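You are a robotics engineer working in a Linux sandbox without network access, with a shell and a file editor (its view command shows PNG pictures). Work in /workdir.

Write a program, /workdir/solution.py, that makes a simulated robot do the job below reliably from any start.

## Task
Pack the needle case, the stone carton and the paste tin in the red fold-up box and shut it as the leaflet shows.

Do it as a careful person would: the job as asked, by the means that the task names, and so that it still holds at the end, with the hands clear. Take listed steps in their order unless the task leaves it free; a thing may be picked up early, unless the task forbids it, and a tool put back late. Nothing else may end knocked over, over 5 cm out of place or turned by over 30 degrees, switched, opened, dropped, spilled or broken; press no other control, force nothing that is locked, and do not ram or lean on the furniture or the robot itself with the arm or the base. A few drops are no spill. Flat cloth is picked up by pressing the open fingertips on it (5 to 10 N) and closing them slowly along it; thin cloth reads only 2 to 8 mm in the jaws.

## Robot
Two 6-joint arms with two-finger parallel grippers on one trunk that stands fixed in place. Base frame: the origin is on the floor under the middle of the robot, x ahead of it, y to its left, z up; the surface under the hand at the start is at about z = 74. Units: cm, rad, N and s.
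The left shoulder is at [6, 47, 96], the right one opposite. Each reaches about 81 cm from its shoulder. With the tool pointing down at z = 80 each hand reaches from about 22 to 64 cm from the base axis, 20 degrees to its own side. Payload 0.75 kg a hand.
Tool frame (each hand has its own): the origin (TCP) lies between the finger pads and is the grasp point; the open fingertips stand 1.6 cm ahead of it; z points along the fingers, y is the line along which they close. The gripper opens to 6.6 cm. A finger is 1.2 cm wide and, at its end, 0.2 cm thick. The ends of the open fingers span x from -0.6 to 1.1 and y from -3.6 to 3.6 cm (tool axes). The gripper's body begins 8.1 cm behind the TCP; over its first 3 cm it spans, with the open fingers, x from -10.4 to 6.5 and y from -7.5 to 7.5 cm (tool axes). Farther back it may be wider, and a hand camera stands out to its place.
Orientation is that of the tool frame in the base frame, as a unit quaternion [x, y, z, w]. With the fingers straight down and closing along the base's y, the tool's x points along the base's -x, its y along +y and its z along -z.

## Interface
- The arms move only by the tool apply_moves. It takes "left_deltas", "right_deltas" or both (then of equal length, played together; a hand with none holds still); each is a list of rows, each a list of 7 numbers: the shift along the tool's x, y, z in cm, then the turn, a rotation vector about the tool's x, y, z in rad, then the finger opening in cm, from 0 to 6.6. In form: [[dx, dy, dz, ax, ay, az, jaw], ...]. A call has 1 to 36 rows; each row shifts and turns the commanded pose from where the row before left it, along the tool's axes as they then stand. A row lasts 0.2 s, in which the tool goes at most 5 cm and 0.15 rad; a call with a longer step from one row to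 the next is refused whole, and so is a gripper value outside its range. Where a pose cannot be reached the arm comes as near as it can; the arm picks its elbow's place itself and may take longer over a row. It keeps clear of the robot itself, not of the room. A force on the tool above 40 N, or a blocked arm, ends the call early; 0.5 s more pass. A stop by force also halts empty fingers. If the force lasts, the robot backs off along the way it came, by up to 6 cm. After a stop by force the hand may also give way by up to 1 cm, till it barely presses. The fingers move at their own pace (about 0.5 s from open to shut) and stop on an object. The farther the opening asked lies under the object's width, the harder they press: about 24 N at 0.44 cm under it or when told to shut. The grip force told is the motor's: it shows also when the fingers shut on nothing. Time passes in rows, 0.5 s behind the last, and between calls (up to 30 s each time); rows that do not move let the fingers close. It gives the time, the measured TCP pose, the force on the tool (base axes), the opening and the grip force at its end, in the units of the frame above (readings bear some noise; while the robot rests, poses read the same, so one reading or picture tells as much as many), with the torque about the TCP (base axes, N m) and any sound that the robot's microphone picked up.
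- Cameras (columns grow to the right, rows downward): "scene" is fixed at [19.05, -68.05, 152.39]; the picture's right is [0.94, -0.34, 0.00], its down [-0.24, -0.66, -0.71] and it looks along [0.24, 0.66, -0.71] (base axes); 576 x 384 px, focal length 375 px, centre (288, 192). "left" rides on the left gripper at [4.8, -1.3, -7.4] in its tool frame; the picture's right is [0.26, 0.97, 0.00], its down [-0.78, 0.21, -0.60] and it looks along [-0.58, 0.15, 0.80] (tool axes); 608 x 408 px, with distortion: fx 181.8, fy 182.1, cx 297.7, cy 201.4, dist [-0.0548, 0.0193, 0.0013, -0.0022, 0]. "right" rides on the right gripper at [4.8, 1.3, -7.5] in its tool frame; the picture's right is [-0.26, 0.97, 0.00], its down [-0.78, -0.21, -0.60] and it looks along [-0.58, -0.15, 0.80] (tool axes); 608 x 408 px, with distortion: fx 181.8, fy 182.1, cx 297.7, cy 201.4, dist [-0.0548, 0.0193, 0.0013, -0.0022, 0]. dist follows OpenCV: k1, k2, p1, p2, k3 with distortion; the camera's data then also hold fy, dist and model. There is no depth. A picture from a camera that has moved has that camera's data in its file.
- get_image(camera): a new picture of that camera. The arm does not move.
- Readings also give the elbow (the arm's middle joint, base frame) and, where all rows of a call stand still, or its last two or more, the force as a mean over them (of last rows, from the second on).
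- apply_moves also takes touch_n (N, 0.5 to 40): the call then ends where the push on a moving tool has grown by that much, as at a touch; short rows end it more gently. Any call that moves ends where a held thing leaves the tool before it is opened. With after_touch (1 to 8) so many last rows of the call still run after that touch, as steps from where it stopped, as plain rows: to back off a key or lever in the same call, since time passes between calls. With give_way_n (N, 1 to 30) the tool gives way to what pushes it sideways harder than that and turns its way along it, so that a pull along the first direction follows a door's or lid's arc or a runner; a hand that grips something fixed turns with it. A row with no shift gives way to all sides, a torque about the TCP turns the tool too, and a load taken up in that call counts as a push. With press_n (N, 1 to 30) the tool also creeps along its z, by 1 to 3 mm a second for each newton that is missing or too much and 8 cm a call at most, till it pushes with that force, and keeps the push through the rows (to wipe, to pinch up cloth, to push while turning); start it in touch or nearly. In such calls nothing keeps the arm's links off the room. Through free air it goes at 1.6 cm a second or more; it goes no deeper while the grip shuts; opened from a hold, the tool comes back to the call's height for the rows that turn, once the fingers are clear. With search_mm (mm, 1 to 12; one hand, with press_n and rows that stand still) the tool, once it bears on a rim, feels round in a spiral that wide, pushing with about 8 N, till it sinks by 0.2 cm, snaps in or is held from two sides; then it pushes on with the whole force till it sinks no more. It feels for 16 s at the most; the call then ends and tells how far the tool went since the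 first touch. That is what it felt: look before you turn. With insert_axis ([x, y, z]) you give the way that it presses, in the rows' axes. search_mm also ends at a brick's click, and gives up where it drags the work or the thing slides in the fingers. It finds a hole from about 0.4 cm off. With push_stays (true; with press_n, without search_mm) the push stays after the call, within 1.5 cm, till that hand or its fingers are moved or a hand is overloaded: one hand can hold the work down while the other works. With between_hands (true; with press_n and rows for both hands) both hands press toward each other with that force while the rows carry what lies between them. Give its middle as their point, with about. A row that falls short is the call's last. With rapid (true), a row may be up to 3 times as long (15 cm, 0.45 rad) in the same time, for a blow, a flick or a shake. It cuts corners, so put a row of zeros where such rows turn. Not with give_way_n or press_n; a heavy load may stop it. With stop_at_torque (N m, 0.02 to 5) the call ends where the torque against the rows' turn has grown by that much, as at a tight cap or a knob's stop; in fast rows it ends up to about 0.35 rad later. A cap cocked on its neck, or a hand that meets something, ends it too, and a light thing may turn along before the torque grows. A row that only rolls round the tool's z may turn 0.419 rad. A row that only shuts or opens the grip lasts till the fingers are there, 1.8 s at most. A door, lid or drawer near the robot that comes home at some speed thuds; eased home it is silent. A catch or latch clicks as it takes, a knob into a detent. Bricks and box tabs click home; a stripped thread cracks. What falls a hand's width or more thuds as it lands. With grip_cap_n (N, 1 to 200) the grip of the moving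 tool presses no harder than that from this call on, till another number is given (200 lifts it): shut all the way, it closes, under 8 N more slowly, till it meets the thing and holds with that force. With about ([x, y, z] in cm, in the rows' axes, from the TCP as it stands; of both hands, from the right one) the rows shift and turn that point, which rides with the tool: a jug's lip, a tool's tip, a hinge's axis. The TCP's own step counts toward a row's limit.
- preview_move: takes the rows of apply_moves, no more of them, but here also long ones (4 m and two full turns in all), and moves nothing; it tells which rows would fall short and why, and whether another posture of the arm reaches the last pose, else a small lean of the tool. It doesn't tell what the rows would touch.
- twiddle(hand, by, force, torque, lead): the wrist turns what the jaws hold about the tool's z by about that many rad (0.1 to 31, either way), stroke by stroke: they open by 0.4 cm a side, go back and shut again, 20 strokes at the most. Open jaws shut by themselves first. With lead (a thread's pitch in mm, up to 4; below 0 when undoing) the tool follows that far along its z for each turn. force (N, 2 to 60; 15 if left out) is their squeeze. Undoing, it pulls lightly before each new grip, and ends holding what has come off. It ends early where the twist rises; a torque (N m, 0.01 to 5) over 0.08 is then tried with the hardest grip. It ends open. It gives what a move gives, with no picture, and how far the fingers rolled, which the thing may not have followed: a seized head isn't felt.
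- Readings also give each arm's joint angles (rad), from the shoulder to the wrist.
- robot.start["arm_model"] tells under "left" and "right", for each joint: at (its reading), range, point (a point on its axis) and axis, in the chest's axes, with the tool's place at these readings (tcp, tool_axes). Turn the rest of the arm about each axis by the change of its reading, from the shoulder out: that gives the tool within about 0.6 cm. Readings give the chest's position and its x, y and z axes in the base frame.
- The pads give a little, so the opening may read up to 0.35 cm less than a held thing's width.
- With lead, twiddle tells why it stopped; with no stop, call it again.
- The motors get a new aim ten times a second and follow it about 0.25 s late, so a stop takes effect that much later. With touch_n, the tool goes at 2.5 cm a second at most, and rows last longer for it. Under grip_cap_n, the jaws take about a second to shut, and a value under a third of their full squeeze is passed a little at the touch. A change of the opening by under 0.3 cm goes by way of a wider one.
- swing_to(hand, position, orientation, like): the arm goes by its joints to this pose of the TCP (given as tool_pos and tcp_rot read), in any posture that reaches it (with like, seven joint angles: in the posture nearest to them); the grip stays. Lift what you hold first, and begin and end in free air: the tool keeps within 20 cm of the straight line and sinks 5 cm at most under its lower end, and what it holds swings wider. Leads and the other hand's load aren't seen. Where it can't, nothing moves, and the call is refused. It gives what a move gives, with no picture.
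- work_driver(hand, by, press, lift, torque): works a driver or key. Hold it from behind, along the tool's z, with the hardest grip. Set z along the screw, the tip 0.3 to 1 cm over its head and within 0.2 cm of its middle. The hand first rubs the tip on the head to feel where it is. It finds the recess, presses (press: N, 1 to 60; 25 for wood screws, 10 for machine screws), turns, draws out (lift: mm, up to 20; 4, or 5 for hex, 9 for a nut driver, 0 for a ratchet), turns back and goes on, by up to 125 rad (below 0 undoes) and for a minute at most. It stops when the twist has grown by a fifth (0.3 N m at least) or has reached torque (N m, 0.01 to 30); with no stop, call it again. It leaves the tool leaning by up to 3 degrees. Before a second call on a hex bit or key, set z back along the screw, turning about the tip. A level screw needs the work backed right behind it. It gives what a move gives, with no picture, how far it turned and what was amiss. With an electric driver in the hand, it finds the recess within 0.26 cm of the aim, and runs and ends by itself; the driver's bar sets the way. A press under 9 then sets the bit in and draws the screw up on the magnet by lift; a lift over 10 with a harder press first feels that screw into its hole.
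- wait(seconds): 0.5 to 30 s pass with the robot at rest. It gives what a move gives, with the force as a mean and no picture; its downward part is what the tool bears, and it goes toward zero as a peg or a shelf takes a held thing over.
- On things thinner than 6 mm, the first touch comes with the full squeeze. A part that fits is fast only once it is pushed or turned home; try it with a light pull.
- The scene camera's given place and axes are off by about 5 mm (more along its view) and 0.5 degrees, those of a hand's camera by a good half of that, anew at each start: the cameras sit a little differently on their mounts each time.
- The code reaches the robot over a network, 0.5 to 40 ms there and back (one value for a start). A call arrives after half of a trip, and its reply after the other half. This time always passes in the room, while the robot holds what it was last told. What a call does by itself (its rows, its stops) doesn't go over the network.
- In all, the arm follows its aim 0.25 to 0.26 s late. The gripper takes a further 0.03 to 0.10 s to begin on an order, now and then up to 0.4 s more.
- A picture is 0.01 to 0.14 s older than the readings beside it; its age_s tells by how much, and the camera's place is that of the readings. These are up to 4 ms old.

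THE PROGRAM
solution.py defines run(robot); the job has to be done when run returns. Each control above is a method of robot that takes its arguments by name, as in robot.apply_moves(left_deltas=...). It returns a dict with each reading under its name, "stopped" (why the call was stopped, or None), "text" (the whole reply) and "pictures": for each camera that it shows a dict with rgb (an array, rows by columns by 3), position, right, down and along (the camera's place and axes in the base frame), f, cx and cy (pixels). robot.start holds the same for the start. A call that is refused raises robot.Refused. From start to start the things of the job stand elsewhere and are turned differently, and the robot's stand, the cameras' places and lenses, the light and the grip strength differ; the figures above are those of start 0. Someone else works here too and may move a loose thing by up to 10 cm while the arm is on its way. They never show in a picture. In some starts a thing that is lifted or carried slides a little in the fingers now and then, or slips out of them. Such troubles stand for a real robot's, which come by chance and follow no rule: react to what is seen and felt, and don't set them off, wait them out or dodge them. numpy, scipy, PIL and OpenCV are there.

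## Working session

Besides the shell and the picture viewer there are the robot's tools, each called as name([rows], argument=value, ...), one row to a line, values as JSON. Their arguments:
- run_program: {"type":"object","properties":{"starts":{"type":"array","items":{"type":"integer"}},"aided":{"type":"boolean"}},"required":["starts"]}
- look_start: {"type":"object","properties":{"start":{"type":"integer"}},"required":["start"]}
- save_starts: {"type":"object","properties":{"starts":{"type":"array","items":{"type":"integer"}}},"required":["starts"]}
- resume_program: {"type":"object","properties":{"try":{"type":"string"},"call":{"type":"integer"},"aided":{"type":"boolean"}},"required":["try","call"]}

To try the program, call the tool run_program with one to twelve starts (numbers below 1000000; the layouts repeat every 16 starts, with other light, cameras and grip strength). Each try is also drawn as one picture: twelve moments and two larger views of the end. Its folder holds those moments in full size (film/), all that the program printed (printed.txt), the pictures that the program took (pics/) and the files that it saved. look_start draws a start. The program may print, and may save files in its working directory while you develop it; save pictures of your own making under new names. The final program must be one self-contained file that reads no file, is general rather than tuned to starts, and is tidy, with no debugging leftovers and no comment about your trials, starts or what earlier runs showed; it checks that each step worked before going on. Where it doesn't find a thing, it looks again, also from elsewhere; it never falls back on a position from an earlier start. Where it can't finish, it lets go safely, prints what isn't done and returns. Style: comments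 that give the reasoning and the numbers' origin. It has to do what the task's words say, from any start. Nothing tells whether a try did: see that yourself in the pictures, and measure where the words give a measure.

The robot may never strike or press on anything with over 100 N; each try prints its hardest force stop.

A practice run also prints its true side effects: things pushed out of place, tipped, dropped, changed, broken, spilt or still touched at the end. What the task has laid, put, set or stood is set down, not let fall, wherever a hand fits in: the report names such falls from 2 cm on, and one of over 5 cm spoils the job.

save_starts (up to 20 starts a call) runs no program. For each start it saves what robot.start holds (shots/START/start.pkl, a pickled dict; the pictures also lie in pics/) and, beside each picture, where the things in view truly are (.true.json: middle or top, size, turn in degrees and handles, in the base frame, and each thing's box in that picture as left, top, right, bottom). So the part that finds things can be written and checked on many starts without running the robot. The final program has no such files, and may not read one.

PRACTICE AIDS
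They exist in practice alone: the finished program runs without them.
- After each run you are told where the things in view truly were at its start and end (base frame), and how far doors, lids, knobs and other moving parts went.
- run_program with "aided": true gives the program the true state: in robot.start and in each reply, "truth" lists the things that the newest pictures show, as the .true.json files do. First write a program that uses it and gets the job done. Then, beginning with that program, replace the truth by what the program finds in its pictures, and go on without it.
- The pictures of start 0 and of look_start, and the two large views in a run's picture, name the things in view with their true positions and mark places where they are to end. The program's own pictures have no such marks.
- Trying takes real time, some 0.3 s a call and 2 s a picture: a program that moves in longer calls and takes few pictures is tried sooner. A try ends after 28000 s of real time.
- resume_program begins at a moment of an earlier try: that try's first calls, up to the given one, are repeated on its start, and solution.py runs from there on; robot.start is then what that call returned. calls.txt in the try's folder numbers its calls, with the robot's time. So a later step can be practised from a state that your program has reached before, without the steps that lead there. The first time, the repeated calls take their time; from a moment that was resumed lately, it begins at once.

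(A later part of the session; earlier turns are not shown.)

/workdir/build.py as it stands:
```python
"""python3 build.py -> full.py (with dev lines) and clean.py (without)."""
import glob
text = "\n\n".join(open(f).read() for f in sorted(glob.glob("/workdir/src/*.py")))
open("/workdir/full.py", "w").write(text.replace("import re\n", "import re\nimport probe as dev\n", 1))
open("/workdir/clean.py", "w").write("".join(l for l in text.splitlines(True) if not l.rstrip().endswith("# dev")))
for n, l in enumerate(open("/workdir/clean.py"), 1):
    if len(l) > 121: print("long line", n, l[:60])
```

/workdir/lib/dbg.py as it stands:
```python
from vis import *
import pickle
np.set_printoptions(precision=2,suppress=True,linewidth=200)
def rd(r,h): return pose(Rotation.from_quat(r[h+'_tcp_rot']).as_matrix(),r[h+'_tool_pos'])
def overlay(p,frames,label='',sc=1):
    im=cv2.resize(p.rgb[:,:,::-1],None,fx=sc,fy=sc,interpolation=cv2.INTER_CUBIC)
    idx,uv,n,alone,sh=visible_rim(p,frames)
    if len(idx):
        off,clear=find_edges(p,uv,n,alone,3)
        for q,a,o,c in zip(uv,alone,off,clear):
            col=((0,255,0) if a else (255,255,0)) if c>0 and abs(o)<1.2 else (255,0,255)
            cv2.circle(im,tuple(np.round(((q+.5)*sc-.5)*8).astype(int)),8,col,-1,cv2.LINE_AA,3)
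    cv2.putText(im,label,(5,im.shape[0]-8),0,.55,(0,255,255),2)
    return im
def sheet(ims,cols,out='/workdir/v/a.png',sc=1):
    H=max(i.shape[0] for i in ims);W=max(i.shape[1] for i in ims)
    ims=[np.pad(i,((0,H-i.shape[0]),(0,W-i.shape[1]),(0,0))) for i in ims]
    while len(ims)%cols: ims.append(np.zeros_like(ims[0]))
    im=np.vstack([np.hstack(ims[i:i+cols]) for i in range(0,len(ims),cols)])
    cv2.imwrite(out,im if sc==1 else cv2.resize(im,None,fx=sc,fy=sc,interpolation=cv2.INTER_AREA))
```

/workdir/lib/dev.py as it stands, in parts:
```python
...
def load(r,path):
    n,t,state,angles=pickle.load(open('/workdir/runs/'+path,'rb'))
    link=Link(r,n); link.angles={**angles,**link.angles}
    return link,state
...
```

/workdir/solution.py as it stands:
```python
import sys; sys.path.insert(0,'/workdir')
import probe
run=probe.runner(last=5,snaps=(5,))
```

```bash
cd /workdir; cat src/8_job.py; cat src/4_arms.py
```

```text
# ---------------------------------------------------------------------------------------------------- the job

def look(robot, box, cameras, *guesses, scan=()):
    """Update the model from new pictures; each guess is {crease: angle} for a state that the box may be in."""
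    pictures = [robot.picture(camera) for camera in cameras]
    if box.fit(pictures, guesses, scan):
        return
    if None not in cameras:
        pictures.append(robot.picture())
    believed = box.place
    box.search(pictures)
    if not box.fit(pictures, guesses, scan):
        box.place = believed
        raise Stuck("the box does not look as it should")


def shapes(row, *angles):
    """Guesses for a row of creases."""
    return [dict(zip(row, shape)) for shape in angles]


def viewing_pose(arm, point, distance=26, tilt=22):
    """A pose from which the camera has `point` in the part of its picture that the fingers leave clear."""
    away = -LEFT * arm.side
    axes = [tool_axes(away * tan(angle) - UP, np.cross(UP, away)) for angle in range(tilt, 60, 4)]
    poses = [pose(R, point - R @ (arm.mount[:3, 3] + distance * vec(-0.17, 0, 1))) for R in axes]
    return next(filter(arm.reaches, poses), poses[0])


def leaflet_foot(picture, box):
    """The x at which the leaflet meets the table, told by its nearest red drawing, which shows up to 5 cm beyond."""
    red = (picture.from_above(picture.red) > 0.5) & ~footprint(flat_outlines(box.place), 2) & (MAP[..., 0] > 50)
    red = cv2.morphologyEx(red.astype(np.uint8), cv2.MORPH_OPEN, np.ones((2, 2), np.uint8)) > 0
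    return MAP[red][:, 0].min(initial=90) - 5


class Job:
    """The fore arm is the one at the front wall's end of the box, the aft arm the one at the lid's end."""
    # Where the box's origin is put along y (toward the fore arm), so that both arms reach what a stage needs.
    SIDES_Y, EARS_Y, CURL_Y, ROLL_Y = 7, 1, 9, 3

    def __init__(self, link):
        self.robot, self.locked = Robot(link), ()
        # The slots keep the things 1.8 cm from the wings and leave room for the opening fingers, in this order.
        self.items = [Item("needle case", (12.5, 3.4, 1.9), "blue", (-4.3, 0.2, 90)),
                      Item("stone carton", (8.5, 3.0, 2.0), "yellow", (2.5, 3.3, 0)),
                      Item("paste tin", (5.4, 5.4, 2.0), "green", (2.4, -2.4, 90))]

    def stages(self):
        return [("find the box and the things", self.survey), ("make room", self.make_room),
                ("fold up the sides", self.sides), ("fold in the ears", self.ears),
                ("crease the front wall", self.crease_front), ("lock the front wall", self.lock_front),
                ("crease the back wall", self.crease_back), ("pack the things", self.pack),
                ("raise the back wall", self.back), ("fold the lid's wings", self.wings),
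                ("fold the flap", self.flap), ("shut the lid", self.lid)]

    def until(self, done, action, *args):
        """Do something, up to four times, till the pictures bear it out."""
        for _ in range(4):
            try:
                action(*args)
            except Stuck as trouble:
                print("Trying again:", trouble)
                self.let_go()
                self.look_afresh()
            if done():
                return
            dev.say("NOT DONE", action.__name__, args)  # dev
        raise Stuck("four attempts did not do it")

    def let_go(self):
        """Take all force off, open the jaws a little, draw back and park."""
        robot = self.robot
        for arm in robot.arms:
            T = arm.goal
            robot.move(arm, (T, arm.jaw, NO_PUSH), (T, min(OPEN, arm.width + 1.5)), T, T, backed(T, 2))
            rise(robot, arm, 14)
        robot.travel({arm: arm.parked() for arm in robot.arms})

    def look_afresh(self):
        """After a mishap any crease that has been worked on, and is not locked, may stand elsewhere."""
        loose = [name for name, angle in self.box.angles.items() if abs(angle) > 3 and name not in self.locked]
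        self.inspect({self.fore: -8, self.aft: 14}, distance=36, scan=loose)

    def inspect(self, ys, *guesses, scan=(), distance=26):
        """Look at the box, each camera of {arm: y} at that place on its middle line."""
        for arm in ys:
            arm.jaw = OPEN
        self.robot.travel({arm: viewing_pose(arm, self.box.at(0, y, 2), distance) for arm, y in ys.items()})
        look(self.robot, self.box, list(ys), *guesses, scan=scan)

    def work_place(self, y, edge=None, far=False):
        """Where the box should lie for a stage; with `edge`, for lifting its far or near edge, that far out.

        A finger beside the near edge needs the table under it (x = 25.7 or more is safe) and the gripper has to
        clear the platform; beside the far edge it needs 1.8 cm before the leaflet.
        """
        x = min(38.3, self.foot - 14.7) if edge is None else min(26.5 + edge, self.foot - (1.8 if far else 0.7) - edge)
        return vec(x, y * self.fore.side, self.box.place[2] + wrapped(self.yaw - self.box.place[2]))

    def bring(self, place):
        """Slide the box to a place, unless it is there."""
        box, hands = self.box, {self.fore: -1, self.aft: 22}
        for slack in (1, 1, 1.3, 2):
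            # Only across the table is the room scarce.
            if (np.abs(place - box.place) < slack * vec(0.5 if self.foot < 58 else 0.9, 1.5, 3)).all():
                return
            drag(self.robot, box, place - box.place, hands)
            look(self.robot, box, hands)
        raise Stuck("the box does not slide to where it is wanted")

    def survey(self):
        robot = self.robot
        self.box = box = calibrate(robot)
        # The box is turned the shorter way round till it lies along the table; `near` is the sign of its near side.
        self.near = 1 if cos(box.place[2]) < 0 else -1
        self.yaw = 180 if self.near > 0 else 0
        self.fore, self.aft = robot.arms[::self.near]
        pictures = [robot.picture(camera) for camera in (None, *robot.arms)]
        self.foot = self.fore.leaflet_x = self.aft.leaflet_x = leaflet_foot(pictures[0], box)
        dev.say("   foot", self.foot)  # dev
        for item in self.items:
            find_item(robot, item, pictures)

    def needed_room(self):
        """Map of what the blank will slide over, and of the lane in which a hand scoops up the front wall."""
        stops = [self.box.place, self.work_place(self.SIDES_Y, SIDE_X + SIDE), self.work_place(self.EARS_Y),
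                 self.work_place(self.CURL_Y)]
        outlines = [outline for place in [stops[0]] + between(stops, 8) for outline in flat_outlines(place)]
        return footprint(outlines + [carry(lying(*stops[-1]), [(-3, 0, 0), (3, 0, 0), (3, -28, 0), (-3, -28, 0)])], 2)

    def others(self, item):
        return [other for other in self.items if other is not item]

    def set_aside(self, item):
        """Carry a thing to the nearest free place at an end of the table."""
        taken = self.needed_room() | footprint([other.outline_at(other.place) for other in self.others(item)], 2.5)
        places = [vec(x, y * np.sign(item.place[1]), yaw)
                  for x in range(30, 52, 2) for y in range(33, 48, 2) for yaw in (0, 90)]
        for place in sorted(places, key=lambda place: item.apart(place, item.place)):
            x, y = np.abs(item.outline_at(place)).T
            if (x.min() > 27 and y.max() < 50 and not (footprint([item.outline_at(place)], 1) & taken).any()
                    and plan_grasp(self.robot, self.box, item, self.others(item), place)):
                return move_item(self.robot, self.box, item, self.others(item), place)
        raise Stuck(f"there is no free place for the {item.name}")

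    def make_room(self):
        for item in self.items:
            def clear():
                return not (footprint([item.outline_at(item.place)]) & self.needed_room()).any()

            if not clear():
                self.until(clear, self.set_aside, item)

    def sides(self):
        """Fold up the two sides. Each hand keeps to its own half of the box.

        Each side is first pinned while the rest of the blank is tipped up about its crease, which leaves it
        standing 10 to 15 degrees off the table; from there a pad can sweep it over.
        """
        robot, box, near, angles = self.robot, self.box, self.near, self.box.angles
        hands, tries = {near: self.aft, -near: self.fore}, {near: 0, -near: 0}
        names = {s: "side" + sign for s, sign in SIGN.items()}

        def tip():
            # The flatter side is pinned. The more the other one stands up already, the better the pad takes it.
            s = min(tries, key=lambda s: angles[names[s]] + 2 * tries[s])
            tries[s] += 1
            self.bring(self.work_place(self.SIDES_Y, SIDE_X + SIDE, far=s == near))
            C = box.crease(names[s], inward=True)
            hold_down(robot, hands[s], box.at(s * (SIDE_X + 2.3), 0), 20, 5 * C[:3, 0], 30)
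            heave(robot, hands[-s], C, 2 * SIDE_X + SIDE, 47)
            robot.lift([hands[s]], 9)
            look(robot, box, robot.arms, *({names[s]: a, names[-s]: angles[names[-s]]} for a in (14, 0)))

        def fold(s, name):
            self.bring(self.work_place(self.SIDES_Y, SIDE_X + SIDE, far=s != near))
            stagger = 2 * box.way(0, 1)[1] * hands[s].side      # each hand a little toward its own shoulder
            C = box.crease(name, stagger)
            hold_down(robot, hands[-s], box.at(-4.5 * s, -stagger), 20, 4 * C[:3, 0])
            sweep_side(robot, hands[s], C, angles[name])
            robot.lift([hands[-s]], 9)
            look(robot, box, robot.arms, {name: 88}, {name: 55}, {name: angles[name]})

        for least, of in ((3, max), (7, min)):
            self.until(lambda: of(angles[name] for name in names.values()) > least, tip)
        for s in (-near, near):
            self.until(lambda: angles[names[s]] > 78, fold, s, names[s])

    def ears(self):
        robot, box = self.robot, self.box

        def fold(end, arm, holder, y, least):
            self.bring(self.work_place(self.EARS_Y))
            pair = [end + sign for sign in "+-"]
            # Folding a side presses its ears on the table and leaves them bent outward, by up to 45 degrees.
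            self.inspect({arm: 1.1 * y}, scan=pair)
            hold_down(robot, holder, box.at(0, -1.15 * y), 15)
            for name in pair:
                # The front ears get caught in the front wall. Those at the back have to stand square by
                # themselves, or the lid's wings would come down on them; so they are folded much further.
                if box.angles[name] <= least and end == "front ear":
                    twist_ear(robot, arm, box, name, 142, 6)
                elif box.angles[name] <= least:
                    twist_ear(robot, arm, box, name, 115, 1)
                    squeeze_ear(robot, arm, box, name)
            robot.lift([holder], 10)
            self.inspect({arm: y, holder: -0.5 * y}, scan=pair)

        for end, *how, least in (("front ear", self.fore, self.aft, -9, 68), ("back ear", self.aft, self.fore, 9, 78)):
            self.until(lambda: min(box.angles[end + sign] for sign in "+-") > least, fold, end, *how, least)

    def crease_front(self):
        robot, box, fore, aft, angles = self.robot, self.box, self.fore, self.aft, self.box.angles

        def curl():
            self.bring(self.work_place(self.CURL_Y))
            self.inspect({fore: -15, aft: 3}, distance=24)
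            before = [angles[name] for name in FRONT_ROW]
            curl_front(robot, fore, aft, box, self.near)
            self.inspect({fore: -13, aft: 3}, *shapes(FRONT_ROW, (24, 2, 65), before))

        self.until(lambda: angles["front"] > 15 and angles["top"] + angles["inner"] > 45, curl)

    def lock_front(self):
        robot, box, fore, aft, angles = self.robot, self.box, self.fore, self.aft, self.box.angles
        locked = {"front": 90, "top": 86, "inner": 94, "front ear+": 90, "front ear-": 90, "side+": 89, "side-": 89}

        def roll():
            self.bring(self.work_place(self.ROLL_Y))
            hold_down(robot, aft, box.at(2 * self.near, 3), 20, 4 * box.way(0, -1), 34)
            for name in ("side+", "side-"):
                if angles[name] < 84:
                    nudge_side(robot, fore, box, name)
            rise(robot, fore, 14)
            self.inspect({fore: -13})
            roll_front(robot, fore, aft, box, self.near)
            # Unless its tabs hold it, the wall springs back by 30 degrees or so.
            self.inspect({fore: -9, aft: 3}, locked, {"front": 58, "top": 45, "inner": 65})

        self.until(lambda: angles["front"] > 80 and angles["top"] + angles["inner"] > 160, roll)
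        self.locked = locked

    def crease_back(self):
        """While the tray is empty, tipping it leaves the lid's end off the table, where a hand can take it later."""
        robot, box, further_each_time = self.robot, self.box, iter((33, 39, 45, 51))

        def tip():
            self.bring(self.work_place(self.ROLL_Y))
            hold_down(robot, self.aft, box.at(0, WALL_Y + 3.5), 20, 5 * box.way(0, -1), 40)
            tip_tray(robot, self.fore, box, next(further_each_time))
            robot.lift([self.aft], 10)
            self.inspect({self.fore: -5, self.aft: 24}, *shapes(BACK_ROW, (9, 0, 0), (0, 0, 0)), distance=30)

        self.until(lambda: box.end_height(BACK_ROW) > 2.2, tip)

    def pack(self):
        robot, box = self.robot, self.box

        def slot(item):
            x, y, yaw = item.slot
            return vec(*box.at(x * self.near, y)[:2], box.place[2] + yaw)

        def put(item):
            if not plan_grasp(robot, box, item, self.others(item), slot(item)):
                self.set_aside(item)
            move_item(robot, box, item, self.others(item), slot(item))

        for item in self.items:
            self.until(lambda: item.apart(item.place, slot(item)) < 1.0, put, item)

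    def look_at_lid(self, *guesses):
        self.aft.jaw = OPEN
        self.robot.travel({self.aft: viewing_pose(self.aft, self.box.at(0, 25, 8), 30, 30)})
        look(self.robot, self.box, [self.aft, None], *guesses)

    def hold_front(self):
        """Have the fore hand hold the box, unless it does already."""
        if not self.fore.push.any():
            self.inspect({self.fore: -8, self.aft: 22}, distance=34 if self.box.angles["back"] > 5 else 26)
            grip_front(self.robot, self.fore, self.box)

    def back(self):
        def lift():
            self.hold_front()
            raise_back(self.robot, self.aft, self.box)
            self.look_at_lid(*shapes(BACK_ROW, *((a, 5, 0) for a in range(4, 45, 8))))

        self.until(lambda: self.box.angles["back"] > 20, lift)

    def wings(self):
        robot, box, aft, angles = self.robot, self.box, self.aft, self.box.angles

        def fold(s, name):
            self.hold_front()
< truncated lines 296-373 >
... R3 = R1 @ turn(LEFT * (q[1] + q[2]))
        wrist = elbow + self.FORE * R3[:, 2]
        R4 = R3 @ turn(UP * s * q[3])
        R6 = R4 @ turn(LEFT * q[4]) @ turn(UP * s * q[5])
        axes = np.array([s * UP, R1[:, 1], R1[:, 1], s * R3[:, 2], R4[:, 1], s * R6[:, 2]])
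        points = np.array([self.shoulder, self.shoulder, elbow, wrist, wrist, wrist])
        return pose(R6, wrist + self.HAND * R6[:, 2]), axes, points

    def forward(self, q):
        return self.links(q)[0]

    def solve(self, T):
        """Joint angles for the tool pose T, with the elbow up; None if the arm is too short."""
        w = T[:3, 3] - self.HAND * T[:3, 2] - self.shoulder
        if np.linalg.norm(w) >= self.UPPER + self.FORE:
            return None
        bend = np.arccos((w @ w - self.UPPER ** 2 - self.FORE ** 2) / (2 * self.UPPER * self.FORE))
        lean = (np.arctan2(np.hypot(w[0], w[1]), w[2])
                - np.arctan2(self.FORE * np.sin(bend), self.UPPER + self.FORE * np.cos(bend)))
        s, heading = self.sense, np.arctan2(w[1], w[0])
        M = (turn(UP * heading) @ turn(LEFT * (lean + bend))).T @ T[:3, :3]
        return vec(s * heading, lean - self.CRANK, bend + self.CRANK, s * np.arctan2(M[1, 2], M[0, 2]),
                   np.arccos(np.clip(M[2, 2], -1, 1)), s * np.arctan2(M[2, 1], -M[2, 0]))


class Arm:
    """One arm. `goal` and `actual` are true tool poses; `aim` is the pose that the motors are told.

    The joints are springs with friction. So the aim leads the goal by what the friction takes, and a force is
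    made by letting it lead by the joint torques over the stiffness. Both were measured on this type of arm.
    """
    STIFFNESS = vec(250, 250, 300, 70, 80, 20)      # N m per rad

    def __init__(self, name, side, readings):
        self.name, self.side, self.kin = name, side, Kinematics(side)
        # True joint angles are the readings plus `offsets`. The camera's nominal mount is that of the data sheet.
        self.offsets = np.zeros(6)
        axes = [[0.26 * side, 0.966, 0], [-0.776, 0.208 * side, -0.595], [-0.575, 0.154 * side, 0.804]]
        u, _, vt = np.linalg.svd(np.transpose(axes))
        self.mount = pose(u @ vt, (4.83, -1.29 * side, -7.44))
        self.jaw = OPEN
        self.leaflet_x = np.inf
        self.passed = []
        self.read(readings)
        self.start_from_readings()

    def read(self, readings):
        self.joints = np.delete(readings[self.name + "_joint angles"], 2)      # the third reading is no joint
        self.width = readings[self.name + "_grip_width"]

    def start_from_readings(self):
        self.goal, self.heading, self.push = self.actual, np.zeros(6), NO_PUSH
        self.lead = self.friction(self.joints)
        self.aim = self.kin.forward(self.joints + self.lead)
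        self.aim_known = False

    @property
    def actual(self):
        return self.kin.forward(self.joints + self.offsets)

    def motor_joints(self, T):
        q = self.kin.solve(T)
        if q is None:
            raise Stuck(f"the {self.name} hand does not reach {np.round(T[:3, 3], 1)}")
        return q - self.offsets

    def reaches(self, *poses, margin=0.1):
        """Whether all joints stay `margin` rad from their ends, and from a straight elbow or wrist, at the poses."""
        for T in poses:
            if self.kin.solve(T) is None:
                return False
            q = self.motor_joints(T)
            if min(*(q - self.kin.LOW), *(self.kin.HIGH - q), q[2] - self.kin.CRANK - 0.12, q[4] - 0.03) < margin:
                return False
        return True

    def has_room(self, T):
        """Whether the gripper clears the leaflet and the platform, the latter by the motors' reckoning too."""
        (x, y, z), r = carry(T, BODY[:, :3]).T, BODY[:, 3]
        before_leaflet = (self.leaflet_x - x) * cos(LEAFLET_LEAN) + (z - TABLE_Z) * sin(LEAFLET_LEAN)
        if np.any((before_leaflet < r + 0.3) & (abs(y) < 24 + r)) or self.kin.solve(T) is None:
            return False
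        x = np.minimum(x, carry(self.kin.forward(self.motor_joints(T)), BODY[:, :3])[:, 0])
        return not np.any((x - r < PLATFORM_X + 1.1) & (z - r < PLATFORM_Z))

    def hull(self, T):
        """Centres and radii of balls that cover the gripper, the fingers and the forearm."""
        fingers = [(0, s * (self.jaw / 2 + y), z, r)
                   for s in (1, -1) for y, z, r in ((0.4, 0.9, 0.7), (1.0, -1.5, 1.5), (1.5, -4.5, 2.2))]
        balls = np.vstack([BODY, fingers])
        elbow, wrist = self.kin.links(self.motor_joints(T) + self.offsets)[2][2:4]
        return np.vstack([carry(T, balls[:, :3]), between([wrist, elbow], 5)]), np.r_[balls[:, 3], [3.4] * 5]

    def parked(self):
        """High at the arm's own end of the table, out of the way and looking toward the middle."""
        return pose(tool_axes(-UP, vec(0.6 * self.side, 1, 0)), (34, 38 * self.side, 100))

    def path(self, A, B, shares):
        """Poses on the way from A to B that is straight in joint space but never lower than the lower end."""
        a, b, floor = self.motor_joints(A), self.motor_joints(B), min(A[2, 3], B[2, 3])
        poses = [self.kin.forward(a + (b - a) * share + self.offsets) for share in shares]
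        lifted = [raised(T, max(0, floor - T[2, 3])) for T in poses]
        return [high if self.kin.solve(high) is not None else T for T, high in zip(poses, lifted)]

    def friction(self, q):
        """By how much each joint's aim has to lead for it to go on as it is heading. Sag grows with the reach."""
        r = np.linalg.norm((self.kin.links(q)[2][3] - self.kin.shoulder)[:2])
        rising = vec(0.22, 0.0, 0.15, 0.3, 0.5, 0.35)
        falling = vec(-0.3, -0.4 - 0.047 * r, -0.4 - 0.012 * r, -0.25, -0.2, -0.4)
        return np.radians((rising + falling) / 2 + self.heading * (rising - falling) / 2)

    def rows(self, points):
        """Rows for apply_moves that take the tool through [(pose, opening, push), ...]."""
        rows, joints = [], [self.motor_joints(T) for T in [self.goal] + [point[0] for point in points]]
        self.passed = []
        for (T, jaw, push), before, q in zip(points, joints, joints[1:]):
            tool, axes, anchors = self.kin.links(q)
            give = np.cross(axes, tool[:3, 3] - anchors) / 100 / self.STIFFNESS[:, None]      # rad per N
            # A joint's heading (-1 to 1) swings over within 0.1 degree of travel.
            for travel in (q - before, give @ (push - self.push)):
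                self.heading = np.clip(self.heading + travel / np.radians(0.1), -1, 1)
            self.lead = self.lead + np.clip(self.friction(q) + give @ push - self.lead, -0.03, 0.03)
            aim = self.kin.forward(np.clip(q + self.lead, self.kin.LOW + 0.003, self.kin.HIGH - 0.003))
            # A row may be 5 cm and 0.15 rad long.
            distance, angle = gap(self.aim, aim)
            step = difference(self.aim, aim) * min(1.0, 4.9 / (distance + 1e-9), 0.148 / (angle + 1e-9))
            rows.append([float(v) for v in (*step[:3], *np.radians(step[3:]), np.clip(jaw, 0, OPEN))])
            self.aim, self.goal, self.jaw, self.push = nudged(self.aim, step), T, jaw, push
            self.passed.append((self.aim, self.goal, self.jaw, self.push, self.lead, self.heading))
        return rows

    def end_at(self, row):
        """Take it that the last rows were played only up to this one, counted from 1."""
        self.aim, self.goal, self.jaw, self.push, self.lead, self.heading = self.passed[:row][-1]
        self.aim_known = False


class Robot:
    def __init__(self, link):
        self.link = link
        self.arms = Arm("left", 1, link.start), Arm("right", -1, link.start)
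        self.scene_place = None
        self.clicked = False

    def other(self, arm):
        return self.arms[arm is self.arms[0]]

    def note(self, reply):
        for arm in self.arms:
            arm.read(reply)
        self.clicked |= bool(re.search(r"heard:.*click", reply["text"]))
        return reply

    def picture(self, arm=None):
        """A new picture from the arm's camera, or from the fixed one."""
        name, place = (arm.name, arm.actual @ arm.mount) if arm else ("scene", self.scene_place)
        return Picture(self.link.get_image(camera=name)["pictures"][name], place)

    def wait(self, seconds):
        self.note(self.link.wait(seconds=seconds))

    def swing(self, arm, T):
        """Go to T by an absolute command, after which the motors' aim is known exactly."""
        q = arm.motor_joints(T)
        aim = arm.kin.forward(q)
        self.note(self.link.swing_to(hand=arm.name, position=aim[:3, 3].tolist(), like=np.insert(q, 2, 0).tolist(),
                                     orientation=Rotation.from_matrix(aim[:3, :3]).as_quat().tolist()))
        arm.aim, arm.goal, arm.lead, arm.heading, arm.push = aim, T, np.zeros(6), np.zeros(6), NO_PUSH
        arm.aim_known = True

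    def follow(self, paths, speed=8.0, go_on=True):
        """Play {arm: [pose or (pose, opening) or (pose, opening, push), ...]} at `speed` cm/s.

        Tells whether the paths were played to their ends. Card that slides in the jaws is reported as a thing
        that left the tool; with `go_on` the paths are taken up again after that.
        """
        fine, last = {arm: [] for arm in paths}, {arm: (arm.goal, arm.jaw, arm.push) for arm in paths}
        for points in zip(*paths.values()):
            points = [p if isinstance(p, tuple) else (p,) for p in points]
            points = {arm: p + last[arm][len(p):] for arm, p in zip(paths, points)}
            n = 1
            for arm in paths:
                (A, _, f), (B, _, g) = last[arm], points[arm]
                distance, angle = gap(A, B)
                n = max(n, distance / (0.2 * speed), angle / min(0.11, 0.02 * speed), np.linalg.norm(g - f) / 4)
            n = int(np.ceil(n - 1e-6))
            for arm in paths:
                (A, _, f), (B, jaw, g) = last[arm], points[arm]
                fine[arm] += [(blend(A, B, s), jaw, f + s * (g - f)) for s in np.arange(1, n + 1) / n]
            last = points
        for arm in paths:
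            for T, _, _ in fine[arm]:
                arm.motor_joints(T)     # a pose out of reach is found before anything moves
        done, count, mishaps = 0, len(next(iter(fine.values()))), 0
        while done < count:
            rows = {arm.name + "_deltas": arm.rows(fine[arm][done:done + 36]) for arm in paths}
            reply = self.note(self.link.apply_moves(**rows))
            short = re.search(r"out of reach.*?row (\d+)", reply["text"])
            if reply["stopped"]:
                # A stop resets the commands of both arms, so a hand that holds the box down has to press anew.
                pressing = {a: [(a.goal, a.jaw, a.push)] for a in self.arms if a not in paths and a.push.any()}
                for arm in self.arms:
                    arm.start_from_readings()
                if pressing:
                    self.follow(pressing)
                row = re.search(r"row (\d+).*left the tool", reply["stopped"])
                if not (go_on and row):
                    return False
                done = min(done + int(row.group(1)), count - 1)
            elif short:
                # A row that falls short ends the call, a little way off its aim.
                for arm in paths:
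                    arm.end_at(int(short.group(1)))
                done += int(short.group(1))
            else:
                done += 36
                continue
            mishaps += 1
            if mishaps > 3:
                return False
        return True

    def move(self, arm, *points, **how):
        return self.follow({arm: points}, **how)

    def clearance(self, A, B):
        """The least distance between the arms on their way from A to B, each of them {arm: pose}."""
        ways = ([arm.hull(T) for T in arm.path(A[arm], B[arm], np.linspace(0, 1, 16))] for arm in self.arms)
        return min(np.min(np.linalg.norm(P[:, None] - Q, axis=2) - r[:, None] - s) for (P, r), (Q, s) in zip(*ways))

    def travel(self, goals):
        """Go through free air to {arm: pose}. Where the arms would meet, they first draw back toward their ends."""
        now = {arm: arm.goal for arm in self.arms}
        then = {**now, **goals}
        free = [arm for arm in self.arms if arm in goals or arm.goal[2, 3] > TABLE_Z + 8 and not arm.push.any()]
        # They keep 1.5 cm apart, except on leaving or taking up places that are closer than that.
        wanted = [min(1.5, self.clearance(now, now) - 0.3), 1.5,
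                  min(1.5, self.clearance(then, then) - 0.3) if len(free) == len(goals) else 1.5]
        plans = [(self.clearance(now, then) - 1.5, [now, then])]
        for share in (0.1, 0.22, 0.45, 0.9):
            def drawn_back(poses):
                return {arm: arm.path(T, arm.parked(), [share])[0] if arm in free else T for arm, T in poses.items()}

            if plans[-1][0] < 0:
                stops = [now, drawn_back(now), drawn_back(then), {**drawn_back(now), **goals}]
                plans.append((min(self.clearance(A, B) - w for A, B, w in zip(stops, stops[1:], wanted)), stops))
        stops = max(plans, key=lambda plan: plan[0])[1]
        dev.say("   travel", np.round([c for c, _ in plans], 1), np.round(wanted, 1)) if min(plans[-1][0], min(wanted)) < 0 else None  # dev
        paths, even = {arm: [] for arm in (free if len(stops) > 2 else goals)}, np.linspace(0, 1, 30)
        for A, B in zip(stops, stops[1:]):
            # Rows are spaced so that the faster hand goes 3.2 cm or 0.1 rad in each.
            cost = np.max([[np.max(np.divide(gap(S, T), (3.2, 0.1))) for S, T in zip(poses, poses[1:])]
                           for poses in (arm.path(A[arm], B[arm], even) for arm in paths)], axis=0)
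            total = np.r_[0, np.cumsum(cost + 1e-6)]
            shares = np.interp(np.linspace(0, total[-1], int(total[-1]) + 2)[1:], total, even)
            for arm in paths:
                paths[arm] += arm.path(A[arm], B[arm], shares)
        if not self.follow(paths, speed=18):
            raise Stuck("a hand met something on its way")
        for arm in goals:
            if not arm.aim_known and arm.goal[2, 3] > TABLE_Z + 7:
                with suppress(self.link.Refused):
                    self.swing(arm, arm.goal)

    def lift(self, arms, height):
        """Take the push off and rise; gently at first, so that the card is not flicked."""
        self.follow({arm: [(arm.goal, arm.jaw, NO_PUSH)] + [raised(arm.goal, h) for h in (0.7, 1.5, height)]
                     for arm in arms})

    def lower_to(self, arm, T, start):
        """From `start` cm above T, lower the hand till the readings show it at T's height: moves end up to 0.5 off."""
        for _ in range(5):
            miss = arm.actual[2, 3] - T[2, 3]
            if miss < 0.05 or start < -1:
                break
            start -= max(0.8 * miss, 0.08)
            self.move(arm, raised(T, start), speed=2)
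```

```bash
cd /workdir; ls runs/086_start10 runs/086_start10/film; ls runs/086_start10/pics | head -60; sed -n 36p runs/086_start10/log.txt; grep -l "passed its limit" runs/0[78]*/log.txt; grep -h -B1 "passed its limit" runs/0[78]*/log.txt | cut -c1-150
```

```text
runs/086_start10:
calls.txt
ck_1.pkl
ck_2.pkl
ck_3.pkl
ck_4.pkl
ck_5.pkl
ck_6.pkl
film
film.png
fit_065.jpg
fit_065.pkl
fit_066.jpg
fit_066.pkl
fit_075.jpg
fit_075.pkl
fit_083.jpg
fit_083.pkl
fit_096.jpg
fit_096.pkl
fit_104.jpg
fit_104.pkl
fit_117.jpg
fit_117.pkl
fit_128.jpg
fit_128.pkl
fit_139.jpg
fit_139.pkl
fit_148.jpg
fit_148.pkl
fit_150.jpg
fit_150.pkl
fit_154.jpg
fit_154.pkl
fit_159.jpg
fit_159.pkl
fit_166.jpg
fit_166.pkl
fit_168.jpg
fit_168.pkl
fit_172.jpg
fit_172.pkl
fit_181.jpg
fit_181.pkl
fit_192.jpg
fit_192.pkl
fit_199.jpg
fit_199.pkl
fit_202.jpg
fit_202.pkl
fit_221.jpg
fit_221.pkl
fit_229.jpg
fit_229.pkl
fit_238.jpg
fit_238.pkl
fit_277.jpg
fit_277.pkl
log.pkl
log.txt
pics
printed.txt
snap_242.jpg
snap_244.jpg
snap_246.jpg
snap_249.jpg
snap_251.jpg
snap_253.jpg
snap_260.jpg
snap_262.jpg
snap_266.jpg
snap_273.jpg
solution.py

runs/086_start10/film:
00_0s.png
01_26s.png
02_54s.png
03_85s.png
04_107s.png
05_135s.png
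06_169s.png
07_215s.png
08_270s.png
09_387s.png
10_486s.png
11_594s.png
000_left.json
000_left.png
000_right.json
000_right.png
000_scene.json
000_scene.png
003_scene.json
003_scene.png
005_left.json
005_left.png
008_left.json
008_left.png
011_left.json
011_left.png
013_left.json
013_left.png
016_left.json
016_left.png
019_left.json
019_left.png
021_left.json
021_left.png
023_left.json
023_left.png
026_left.json
026_left.png
030_right.json
030_right.png
032_right.json
032_right.png
035_right.json
035_right.png
037_right.json
037_right.png
040_right.json
040_right.png
043_right.json
043_right.png
045_right.json
045_right.png
047_right.json
047_right.png
050_right.json
050_right.png
052_scene.json
052_scene.png
053_scene.json
053_scene.png
054_left.json
054_left.png
055_right.json
055_right.png
057_left.json
057_left.png
059_left.json
059_left.png
063_left.json
063_left.png
068_left.json
068_left.png
   [59 t=101] ['stopped in row 12 (right hand): the force on the tool passed its limit at 40 N (the readings are from after the stop); the command']
runs/077_start7/log.txt
runs/086_start10/log.txt
     snap tilted #192 back=2
   [193 t=425] ['stopped in row 4 (left hand): the force on the tool passed its limit at 40 N (the readings are from after the stop); the commanded']
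--
     snap tilted #220 s+=86 back=3
   [221 t=484] ['stopped in row 4 (left hand): the force on the tool passed its limit at 40 N (the readings are from after the stop); the commanded']
--
STAGE 2 fold up the sides #56 t=92 real 104
   [59 t=101] ['stopped in row 12 (right hand): the force on the tool passed its limit at 40 N (the readings are from after the stop); the command']
```

```bash
cd /workdir; python3 - <<'E'
import pickle
L=pickle.load(open('runs/086_start10/log.pkl','rb'))
print(type(L),len(L))
for e in L[54:66]:
    try:
        print(str(e)[:900]); print()
    except Exception as x: print(x)
E
python3 - <<'E'
import cv2,numpy as np
ims=[cv2.imread(f'/workdir/runs/086_start10/film/{n}.png') for n in ('03_85s','04_107s')]
print([i.shape for i in ims])
cv2.imwrite('/workdir/v/a.png',np.hstack(ims))
E
```

```text
<class 'list'> 200
(89, 144.5, 'apply_moves', {'left': (array([[-3.89527562e-02,  9.93848214e-01, -1.03674543e-01,
         5.30370933e+01],
       [ 7.67998186e-01, -3.65995685e-02, -6.39405394e-01,
         7.20980386e+00],
       [-6.39266352e-01, -1.04528463e-01, -7.61847972e-01,
         7.60661698e+01],
       [ 0.00000000e+00,  0.00000000e+00,  0.00000000e+00,
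         1.00000000e+00]]), array([[-2.25981561e-02,  9.95167880e-01, -9.55521492e-02,
         5.31930226e+01],
       [ 7.64462928e-01, -4.43922203e-02, -6.43137436e-01,
         7.35228074e+00],
       [-6.44271491e-01, -8.75797959e-02, -7.59765770e-01,
         7.61265897e+01],
       [ 0.00000000e+00,  0.00000000e+00,  0.00000000e+00,
         1.00000000e+00]]), 6.56, array([ 0.,  0., -4.]), [1.4, 1.2, 2.4], [0.463, 1.073, 0.0, 0.967, 0.846, 1.047, -1.419], array([ 0.08376856,  0.39529266,  0.27507999,  0.29876659, -1.        ,
       -1.

(90, 145.8, 'apply_moves', {'left': (array([[-3.89527562e-02,  9.93848214e-01, -1.03674543e-01,
         5.35860161e+01],
       [ 7.67998186e-01, -3.65995685e-02, -6.39405394e-01,
         7.18958916e+00],
       [-6.39266352e-01, -1.04528463e-01, -7.61847972e-01,
         7.60661698e+01],
       [ 0.00000000e+00,  0.00000000e+00,  0.00000000e+00,
         1.00000000e+00]]), array([[-2.85828903e-02,  9.95795913e-01, -8.70259591e-02,
         5.34967507e+01],
       [ 7.70123317e-01, -3.35652839e-02, -6.37011340e-01,
         7.72052486e+00],
       [-6.37254340e-01, -8.52283456e-02, -7.65926259e-01,
         7.60035031e+01],
       [ 0.00000000e+00,  0.00000000e+00,  0.00000000e+00,
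         1.00000000e+00]]), 4.36, array([-11.99187129,   0.44161403,  -8.        ]), [8.0, 2.1, 14.7], [0.459, 1.093, 0.0, 0.922, 0.833, 1.096, -1.395], array([ 1.,  1.,  1., -1.,  1.,  1.]), array([ 0.46697

(91, 151.5, 'apply_moves', {'left': (array([[-3.89527562e-02,  9.93848214e-01, -1.03674543e-01,
         4.62419764e+01],
       [ 7.67998186e-01, -3.65995685e-02, -6.39405394e-01,
         7.46004162e+00],
       [-6.39266352e-01, -1.04528463e-01, -7.61847972e-01,
         9.29677539e+01],
       [ 0.00000000e+00,  0.00000000e+00,  0.00000000e+00,
         1.00000000e+00]]), array([[-3.31653994e-02,  9.92723014e-01, -1.15763011e-01,
         5.34760782e+01],
       [ 7.72664189e-01, -4.80012934e-02, -6.32997573e-01,
         7.75875330e+00],
       [-6.33948032e-01, -1.10439550e-01, -7.65449540e-01,
         7.60981502e+01],
       [ 0.00000000e+00,  0.00000000e+00,  0.00000000e+00,
         1.00000000e+00]]), 4.48, array([-11.31933312,   0.41684706,  -9.94730798]), [9.0, -5.4, -1.6], [0.546, 0.616, 0.0, 1.33, 0.773, 1.147, -1.244], array([ 0.72281937, -0.52047553,  1.        , -1.     

(92, 154.0, 'wait', {'left': (array([[-3.89527562e-02,  9.93848214e-01, -1.03674543e-01,
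         4.62419764e+01],
       [ 7.67998186e-01, -3.65995685e-02, -6.39405394e-01,
         7.46004162e+00],
       [-6.39266352e-01, -1.04528463e-01, -7.61847972e-01,
         9.29677539e+01],
       [ 0.00000000e+00,  0.00000000e+00,  0.00000000e+00,
         1.00000000e+00]]), array([[-4.00499460e-02,  9.85206605e-01, -1.66625167e-01,
         4.46762314e+01],
       [ 7.98428721e-01, -6.87072704e-02, -5.98156241e-01,
         7.67330452e+00],
       [-6.00755840e-01, -1.56994444e-01, -7.83865527e-01,
         9.01914880e+01],
       [ 0.00000000e+00,  0.00000000e+00,  0.00000000e+00,
         1.00000000e+00]]), 4.32, array([-11.31933312,   0.41684706,  -9.94730798]), [7.2, -4.4, -1.3], [0.546, 0.614, 0.0, 1.332, 0.773, 1.147, -1.244], array([ 0.72281937, -0.52047553,  1.        , -1.        , -

(93, 157.1, 'apply_moves', {'left': (array([[-3.89527562e-02,  9.93848214e-01, -1.03674543e-01,
         5.20303584e+01],
       [ 7.67998186e-01, -3.65995685e-02, -6.39405394e-01,
         7.24687799e+00],
       [-6.39266352e-01, -1.04528463e-01, -7.61847972e-01,
         8.74045080e+01],
       [ 0.00000000e+00,  0.00000000e+00,  0.00000000e+00,
         1.00000000e+00]]), array([[-4.00499460e-02,  9.85206605e-01, -1.66625167e-01,
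         4.46410612e+01],
       [ 7.98428721e-01, -6.87072704e-02, -5.98156241e-01,
         7.69622545e+00],
       [-6.00755840e-01, -1.56994444e-01, -7.83865527e-01,
         9.02359928e+01],
       [ 0.00000000e+00,  0.00000000e+00,  0.00000000e+00,
         1.00000000e+00]]), 4.32, array([0., 0., 0.]), [0.1, 0.2, -3.7], [0.475, 0.84, 0.0, 1.021, 0.777, 1.176, -1.255], array([-1., -1., -1., -1.,  1.,  1.]), array([ 0.4795543 ,  0.8449828 ,  1.01704948, 

(94, 160.2, 'apply_moves', {'left': (array([[-3.89527562e-02,  9.93848214e-01, -1.03674543e-01,
         5.20303584e+01],
       [ 7.67998186e-01, -3.65995685e-02, -6.39405394e-01,
         7.24687799e+00],
       [-6.39266352e-01, -1.04528463e-01, -7.61847972e-01,
         8.74045080e+01],
       [ 0.00000000e+00,  0.00000000e+00,  0.00000000e+00,
         1.00000000e+00]]), array([[-4.10844683e-02,  9.94607691e-01, -9.52239814e-02,
         5.22622101e+01],
       [ 7.70007489e-01, -2.92146809e-02, -6.37365648e-01,
         7.53991662e+00],
       [-6.36710714e-01, -9.95090075e-02, -7.64655101e-01,
         8.75096623e+01],
       [ 0.00000000e+00,  0.00000000e+00,  0.00000000e+00,
         1.00000000e+00]]), 6.6, array([0., 0., 0.]), [0.6, 0.4, -3.8], [0.475, 0.838, 0.0, 1.018, 0.775, 1.176, -1.255], array([-1., -1., -1., -1.,  1.,  1.]), array([ 0.4795543 ,  0.8449828 ,  1.01704948, 

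(97, 162.8, 'apply_moves', {'left': (array([[-2.39533362e-16,  1.00000000e+00,  6.14495365e-17,
         4.17481834e+01],
       [ 9.84807753e-01, -3.27190513e-17, -1.73648178e-01,
         8.10361918e+00],
       [-1.73648178e-01, -1.02079042e-17, -9.84807753e-01,
         8.50319758e+01],
       [ 0.00000000e+00,  0.00000000e+00,  0.00000000e+00,
         1.00000000e+00]]), array([[-3.72637195e-02,  9.95104177e-01, -9.15373775e-02,
         5.23464833e+01],
       [ 7.69551472e-01, -2.98602770e-02, -6.37886272e-01,
         7.52362457e+00],
       [-6.37496626e-01, -9.42127386e-02, -7.64671179e-01,
         8.77057081e+01],
       [ 0.00000000e+00,  0.00000000e+00,  0.00000000e+00,
         1.00000000e+00]]), 6.6, array([0., 0., 0.]), [8.4, -7.2, -1.1], [0.75, 0.639, 0.0, 1.326, 0.187, 1.108, -0.775], array([ 1., -1.,  1., -1., -1.,  1.]), array([ 0.74930445,  0.63808174,  1.33127613, 

(98, 165.7, 'apply_moves', {'left': (array([[ 0.        ,  1.        ,  0.        , 41.74818338],
       [ 0.98480775,  0.        , -0.17364818,  8.10361918],
       [-0.17364818,  0.        , -0.98480775, 76.18197576],
       [ 0.        ,  0.        ,  0.        ,  1.        ]]), array([[ 4.10909353e-03,  9.99991265e-01,  7.65341732e-04,
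         4.17883583e+01],
       [ 9.83910924e-01, -3.90631309e-03, -1.78617006e-01,
         7.93032977e+00],
       [-1.78612456e-01,  1.48698207e-03, -9.83918381e-01,
         8.51492435e+01],
       [ 0.00000000e+00,  0.00000000e+00,  0.00000000e+00,
         1.00000000e+00]]), 0.0, array([  0.,   0., -14.]), [6.1, -7.4, 20.0], [0.756, 0.791, 0.0, 1.382, 0.204, 0.911, -0.813], array([ 1.        ,  1.        ,  1.        , -1.        ,  0.03396563,
       -1.        ]), array([ 0.74930445,  0.78999776,  1.37636482,  0.20519257,  0.91295999,
       -

(99, 168.6, 'apply_moves', {'left': (array([[ 0.        ,  1.        ,  0.        , 40.47      ],
       [ 0.98480775,  0.        , -0.17364818,  7.90361014],
       [-0.17364818,  0.        , -0.98480775, 76.18197576],
       [ 0.        ,  0.        ,  0.        ,  1.        ]]), array([[ 1.21796487e-02,  9.99919013e-01, -3.69092547e-03,
         4.13686037e+01],
       [ 9.85440511e-01, -1.26291418e-02, -1.69550887e-01,
         8.01505492e+00],
       [-1.69583769e-01, -1.57211723e-03, -9.85514522e-01,
         7.59782411e+01],
       [ 0.00000000e+00,  0.00000000e+00,  0.00000000e+00,
         1.00000000e+00]]), 0.0, array([ -4.9398874 ,  -0.77298934, -14.        ]), [9.7, -5.9, 6.1], [0.773, 0.768, 0.0, 1.429, 0.208, 0.897, -0.787], array([ 1., -1.,  1.,  1., -1.,  1.]), array([ 0.77032133,  0.76830261,  1.42047287,  0.2053583 ,  0.88803224,
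       -0.7895414 ])), 'right': (array([

(100, 169.3, 'apply_moves', {'left': (array([[ 0.        ,  1.        ,  0.        , 40.24824529],
       [ 0.98480775,  0.        , -0.17364818,  7.64516935],
       [-0.17364818,  0.        , -0.98480775, 76.18197576],
       [ 0.        ,  0.        ,  0.        ,  1.        ]]), array([[-2.60912620e-03,  9.99895650e-01, -1.42084985e-02,
         3.99866167e+01],
       [ 9.86529485e-01,  2.49732210e-04, -1.63583349e-01,
         8.12050712e+00],
       [-1.63562731e-01, -1.44439124e-02, -9.86427193e-01,
         7.59573552e+01],
       [ 0.00000000e+00,  0.00000000e+00,  0.00000000e+00,
         1.00000000e+00]]), 0.0, array([ -4.9398874 ,  -0.77298934, -14.        ]), [1.4, 4.3, 7.5], [0.777, 0.766, 0.0, 1.429, 0.204, 0.897, -0.778], array([ 1.        , -0.47071464, -0.07637519,  0.32288787, -0.97964267,
        1.        ]), array([ 0.77715683,  0.76922638,  1.41859424,  0.20417652

(101, 170.1, 'apply_moves', {'left': (array([[ 0.        ,  1.        ,  0.        , 40.11404283],
       [ 0.98480775,  0.        , -0.17364818,  7.44501895],
       [-0.17364818,  0.        , -0.98480775, 76.18197576],
       [ 0.        ,  0.        ,  0.        ,  1.        ]]), array([[-4.73193272e-03,  9.99921784e-01, -1.15773725e-02,
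         3.98968612e+01],
       [ 9.86668576e-01,  2.78521261e-03, -1.62718662e-01,
         8.00057538e+00],
       [-1.62673689e-01, -1.21930034e-02, -9.86604582e-01,
         7.60526573e+01],
       [ 0.00000000e+00,  0.00000000e+00,  0.00000000e+00,
         1.00000000e+00]]), 0.0, array([ -4.9398874 ,  -0.77298934, -14.        ]), [-5.6, 11.7, 14.0], [0.78, 0.771, 0.0, 1.421, 0.199, 0.904, -0.77], array([ 1.        ,  0.38373016, -1.        , -0.22379194, -0.46619409,
        1.        ]), array([ 0.78189465,  0.77071767,  1.4155616 ,  0.2032223

(102, 173.0, 'apply_moves', {'left': (array([[ 0.        ,  1.        ,  0.        , 40.11404283],
       [ 0.98480775,  0.        , -0.17364818,  7.44501895],
       [-0.17364818,  0.        , -0.98480775, 86.18197576],
       [ 0.        ,  0.        ,  0.        ,  1.        ]]), array([[-6.01745482e-03,  9.99898578e-01, -1.29082990e-02,
         3.98589037e+01],
       [ 9.87506248e-01,  3.90920890e-03, -1.57531354e-01,
         7.90079657e+00],
       [-1.57464915e-01, -1.36949637e-02, -9.87429617e-01,
         7.59830523e+01],
       [ 0.00000000e+00,  0.00000000e+00,  0.00000000e+00,
         1.00000000e+00]]), 0.0, array([0., 0., 0.]), [0.5, 0.4, -4.7], [0.777, 0.597, 0.0, 1.358, 0.176, 1.112, -0.731], array([-1., -1., -1., -1.,  1.,  1.]), array([ 0.78189465,  0.59998024,  1.35856876,  0.1784123 ,  1.11417776,
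       -0.73444853])), 'right': (array([[  0.        ,  -1.        , 

[(400, 640, 3), (400, 640, 3)]
```

View /workdir/v/a.png

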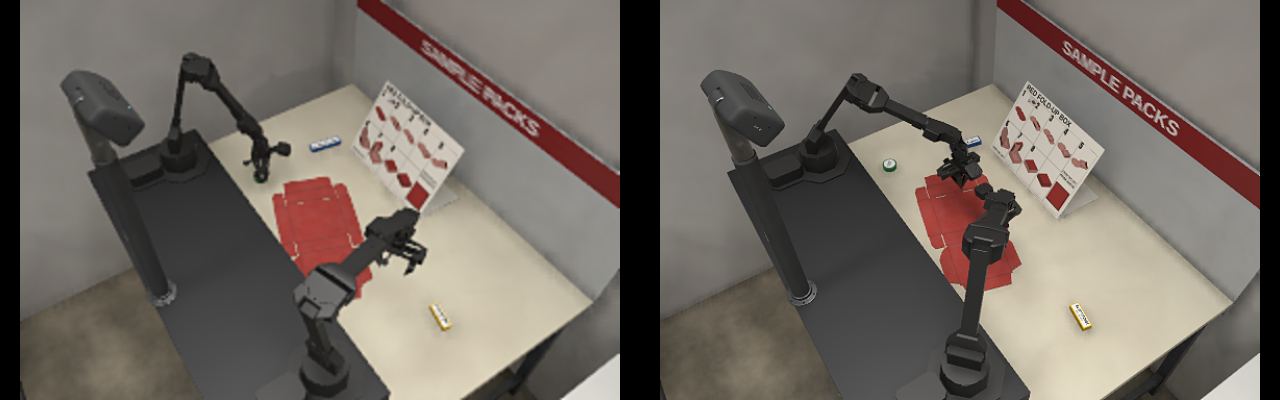

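```bash
cd /workdir; cat go.sh; cat dev.py 2>/dev/null | head -150; ls
```

```text
#!/bin/bash
# go.sh 'runner args' : build and write the development solution.py
cd /workdir && python3 build.py && python3 -c "import full" && printf "import sys; sys.path.insert(0,'/workdir')\nimport probe\nrun=probe.runner($1)\n" > solution.py
__pycache__
an1.py
an2.py
an3.py
an4.py
an5.py
an6.py
an7.py
build.py
cal15.pkl
clean.py
d1.txt
d2.txt
dry.py
ed.py
feet.pkl
full.py
go.sh
lg.py
lib
mont.py
old
pics
probe.py
rect.py
rolls.py
runs
shots
sl.py
sl.sh
slack.py
solution.py
src
start0
t1.py
t10.py
t2.py
t3.py
t4.py
t5.py
t6.py
t7.py
t8.py
t9.py
ti.py
tops.py
v
votes.pkl
```

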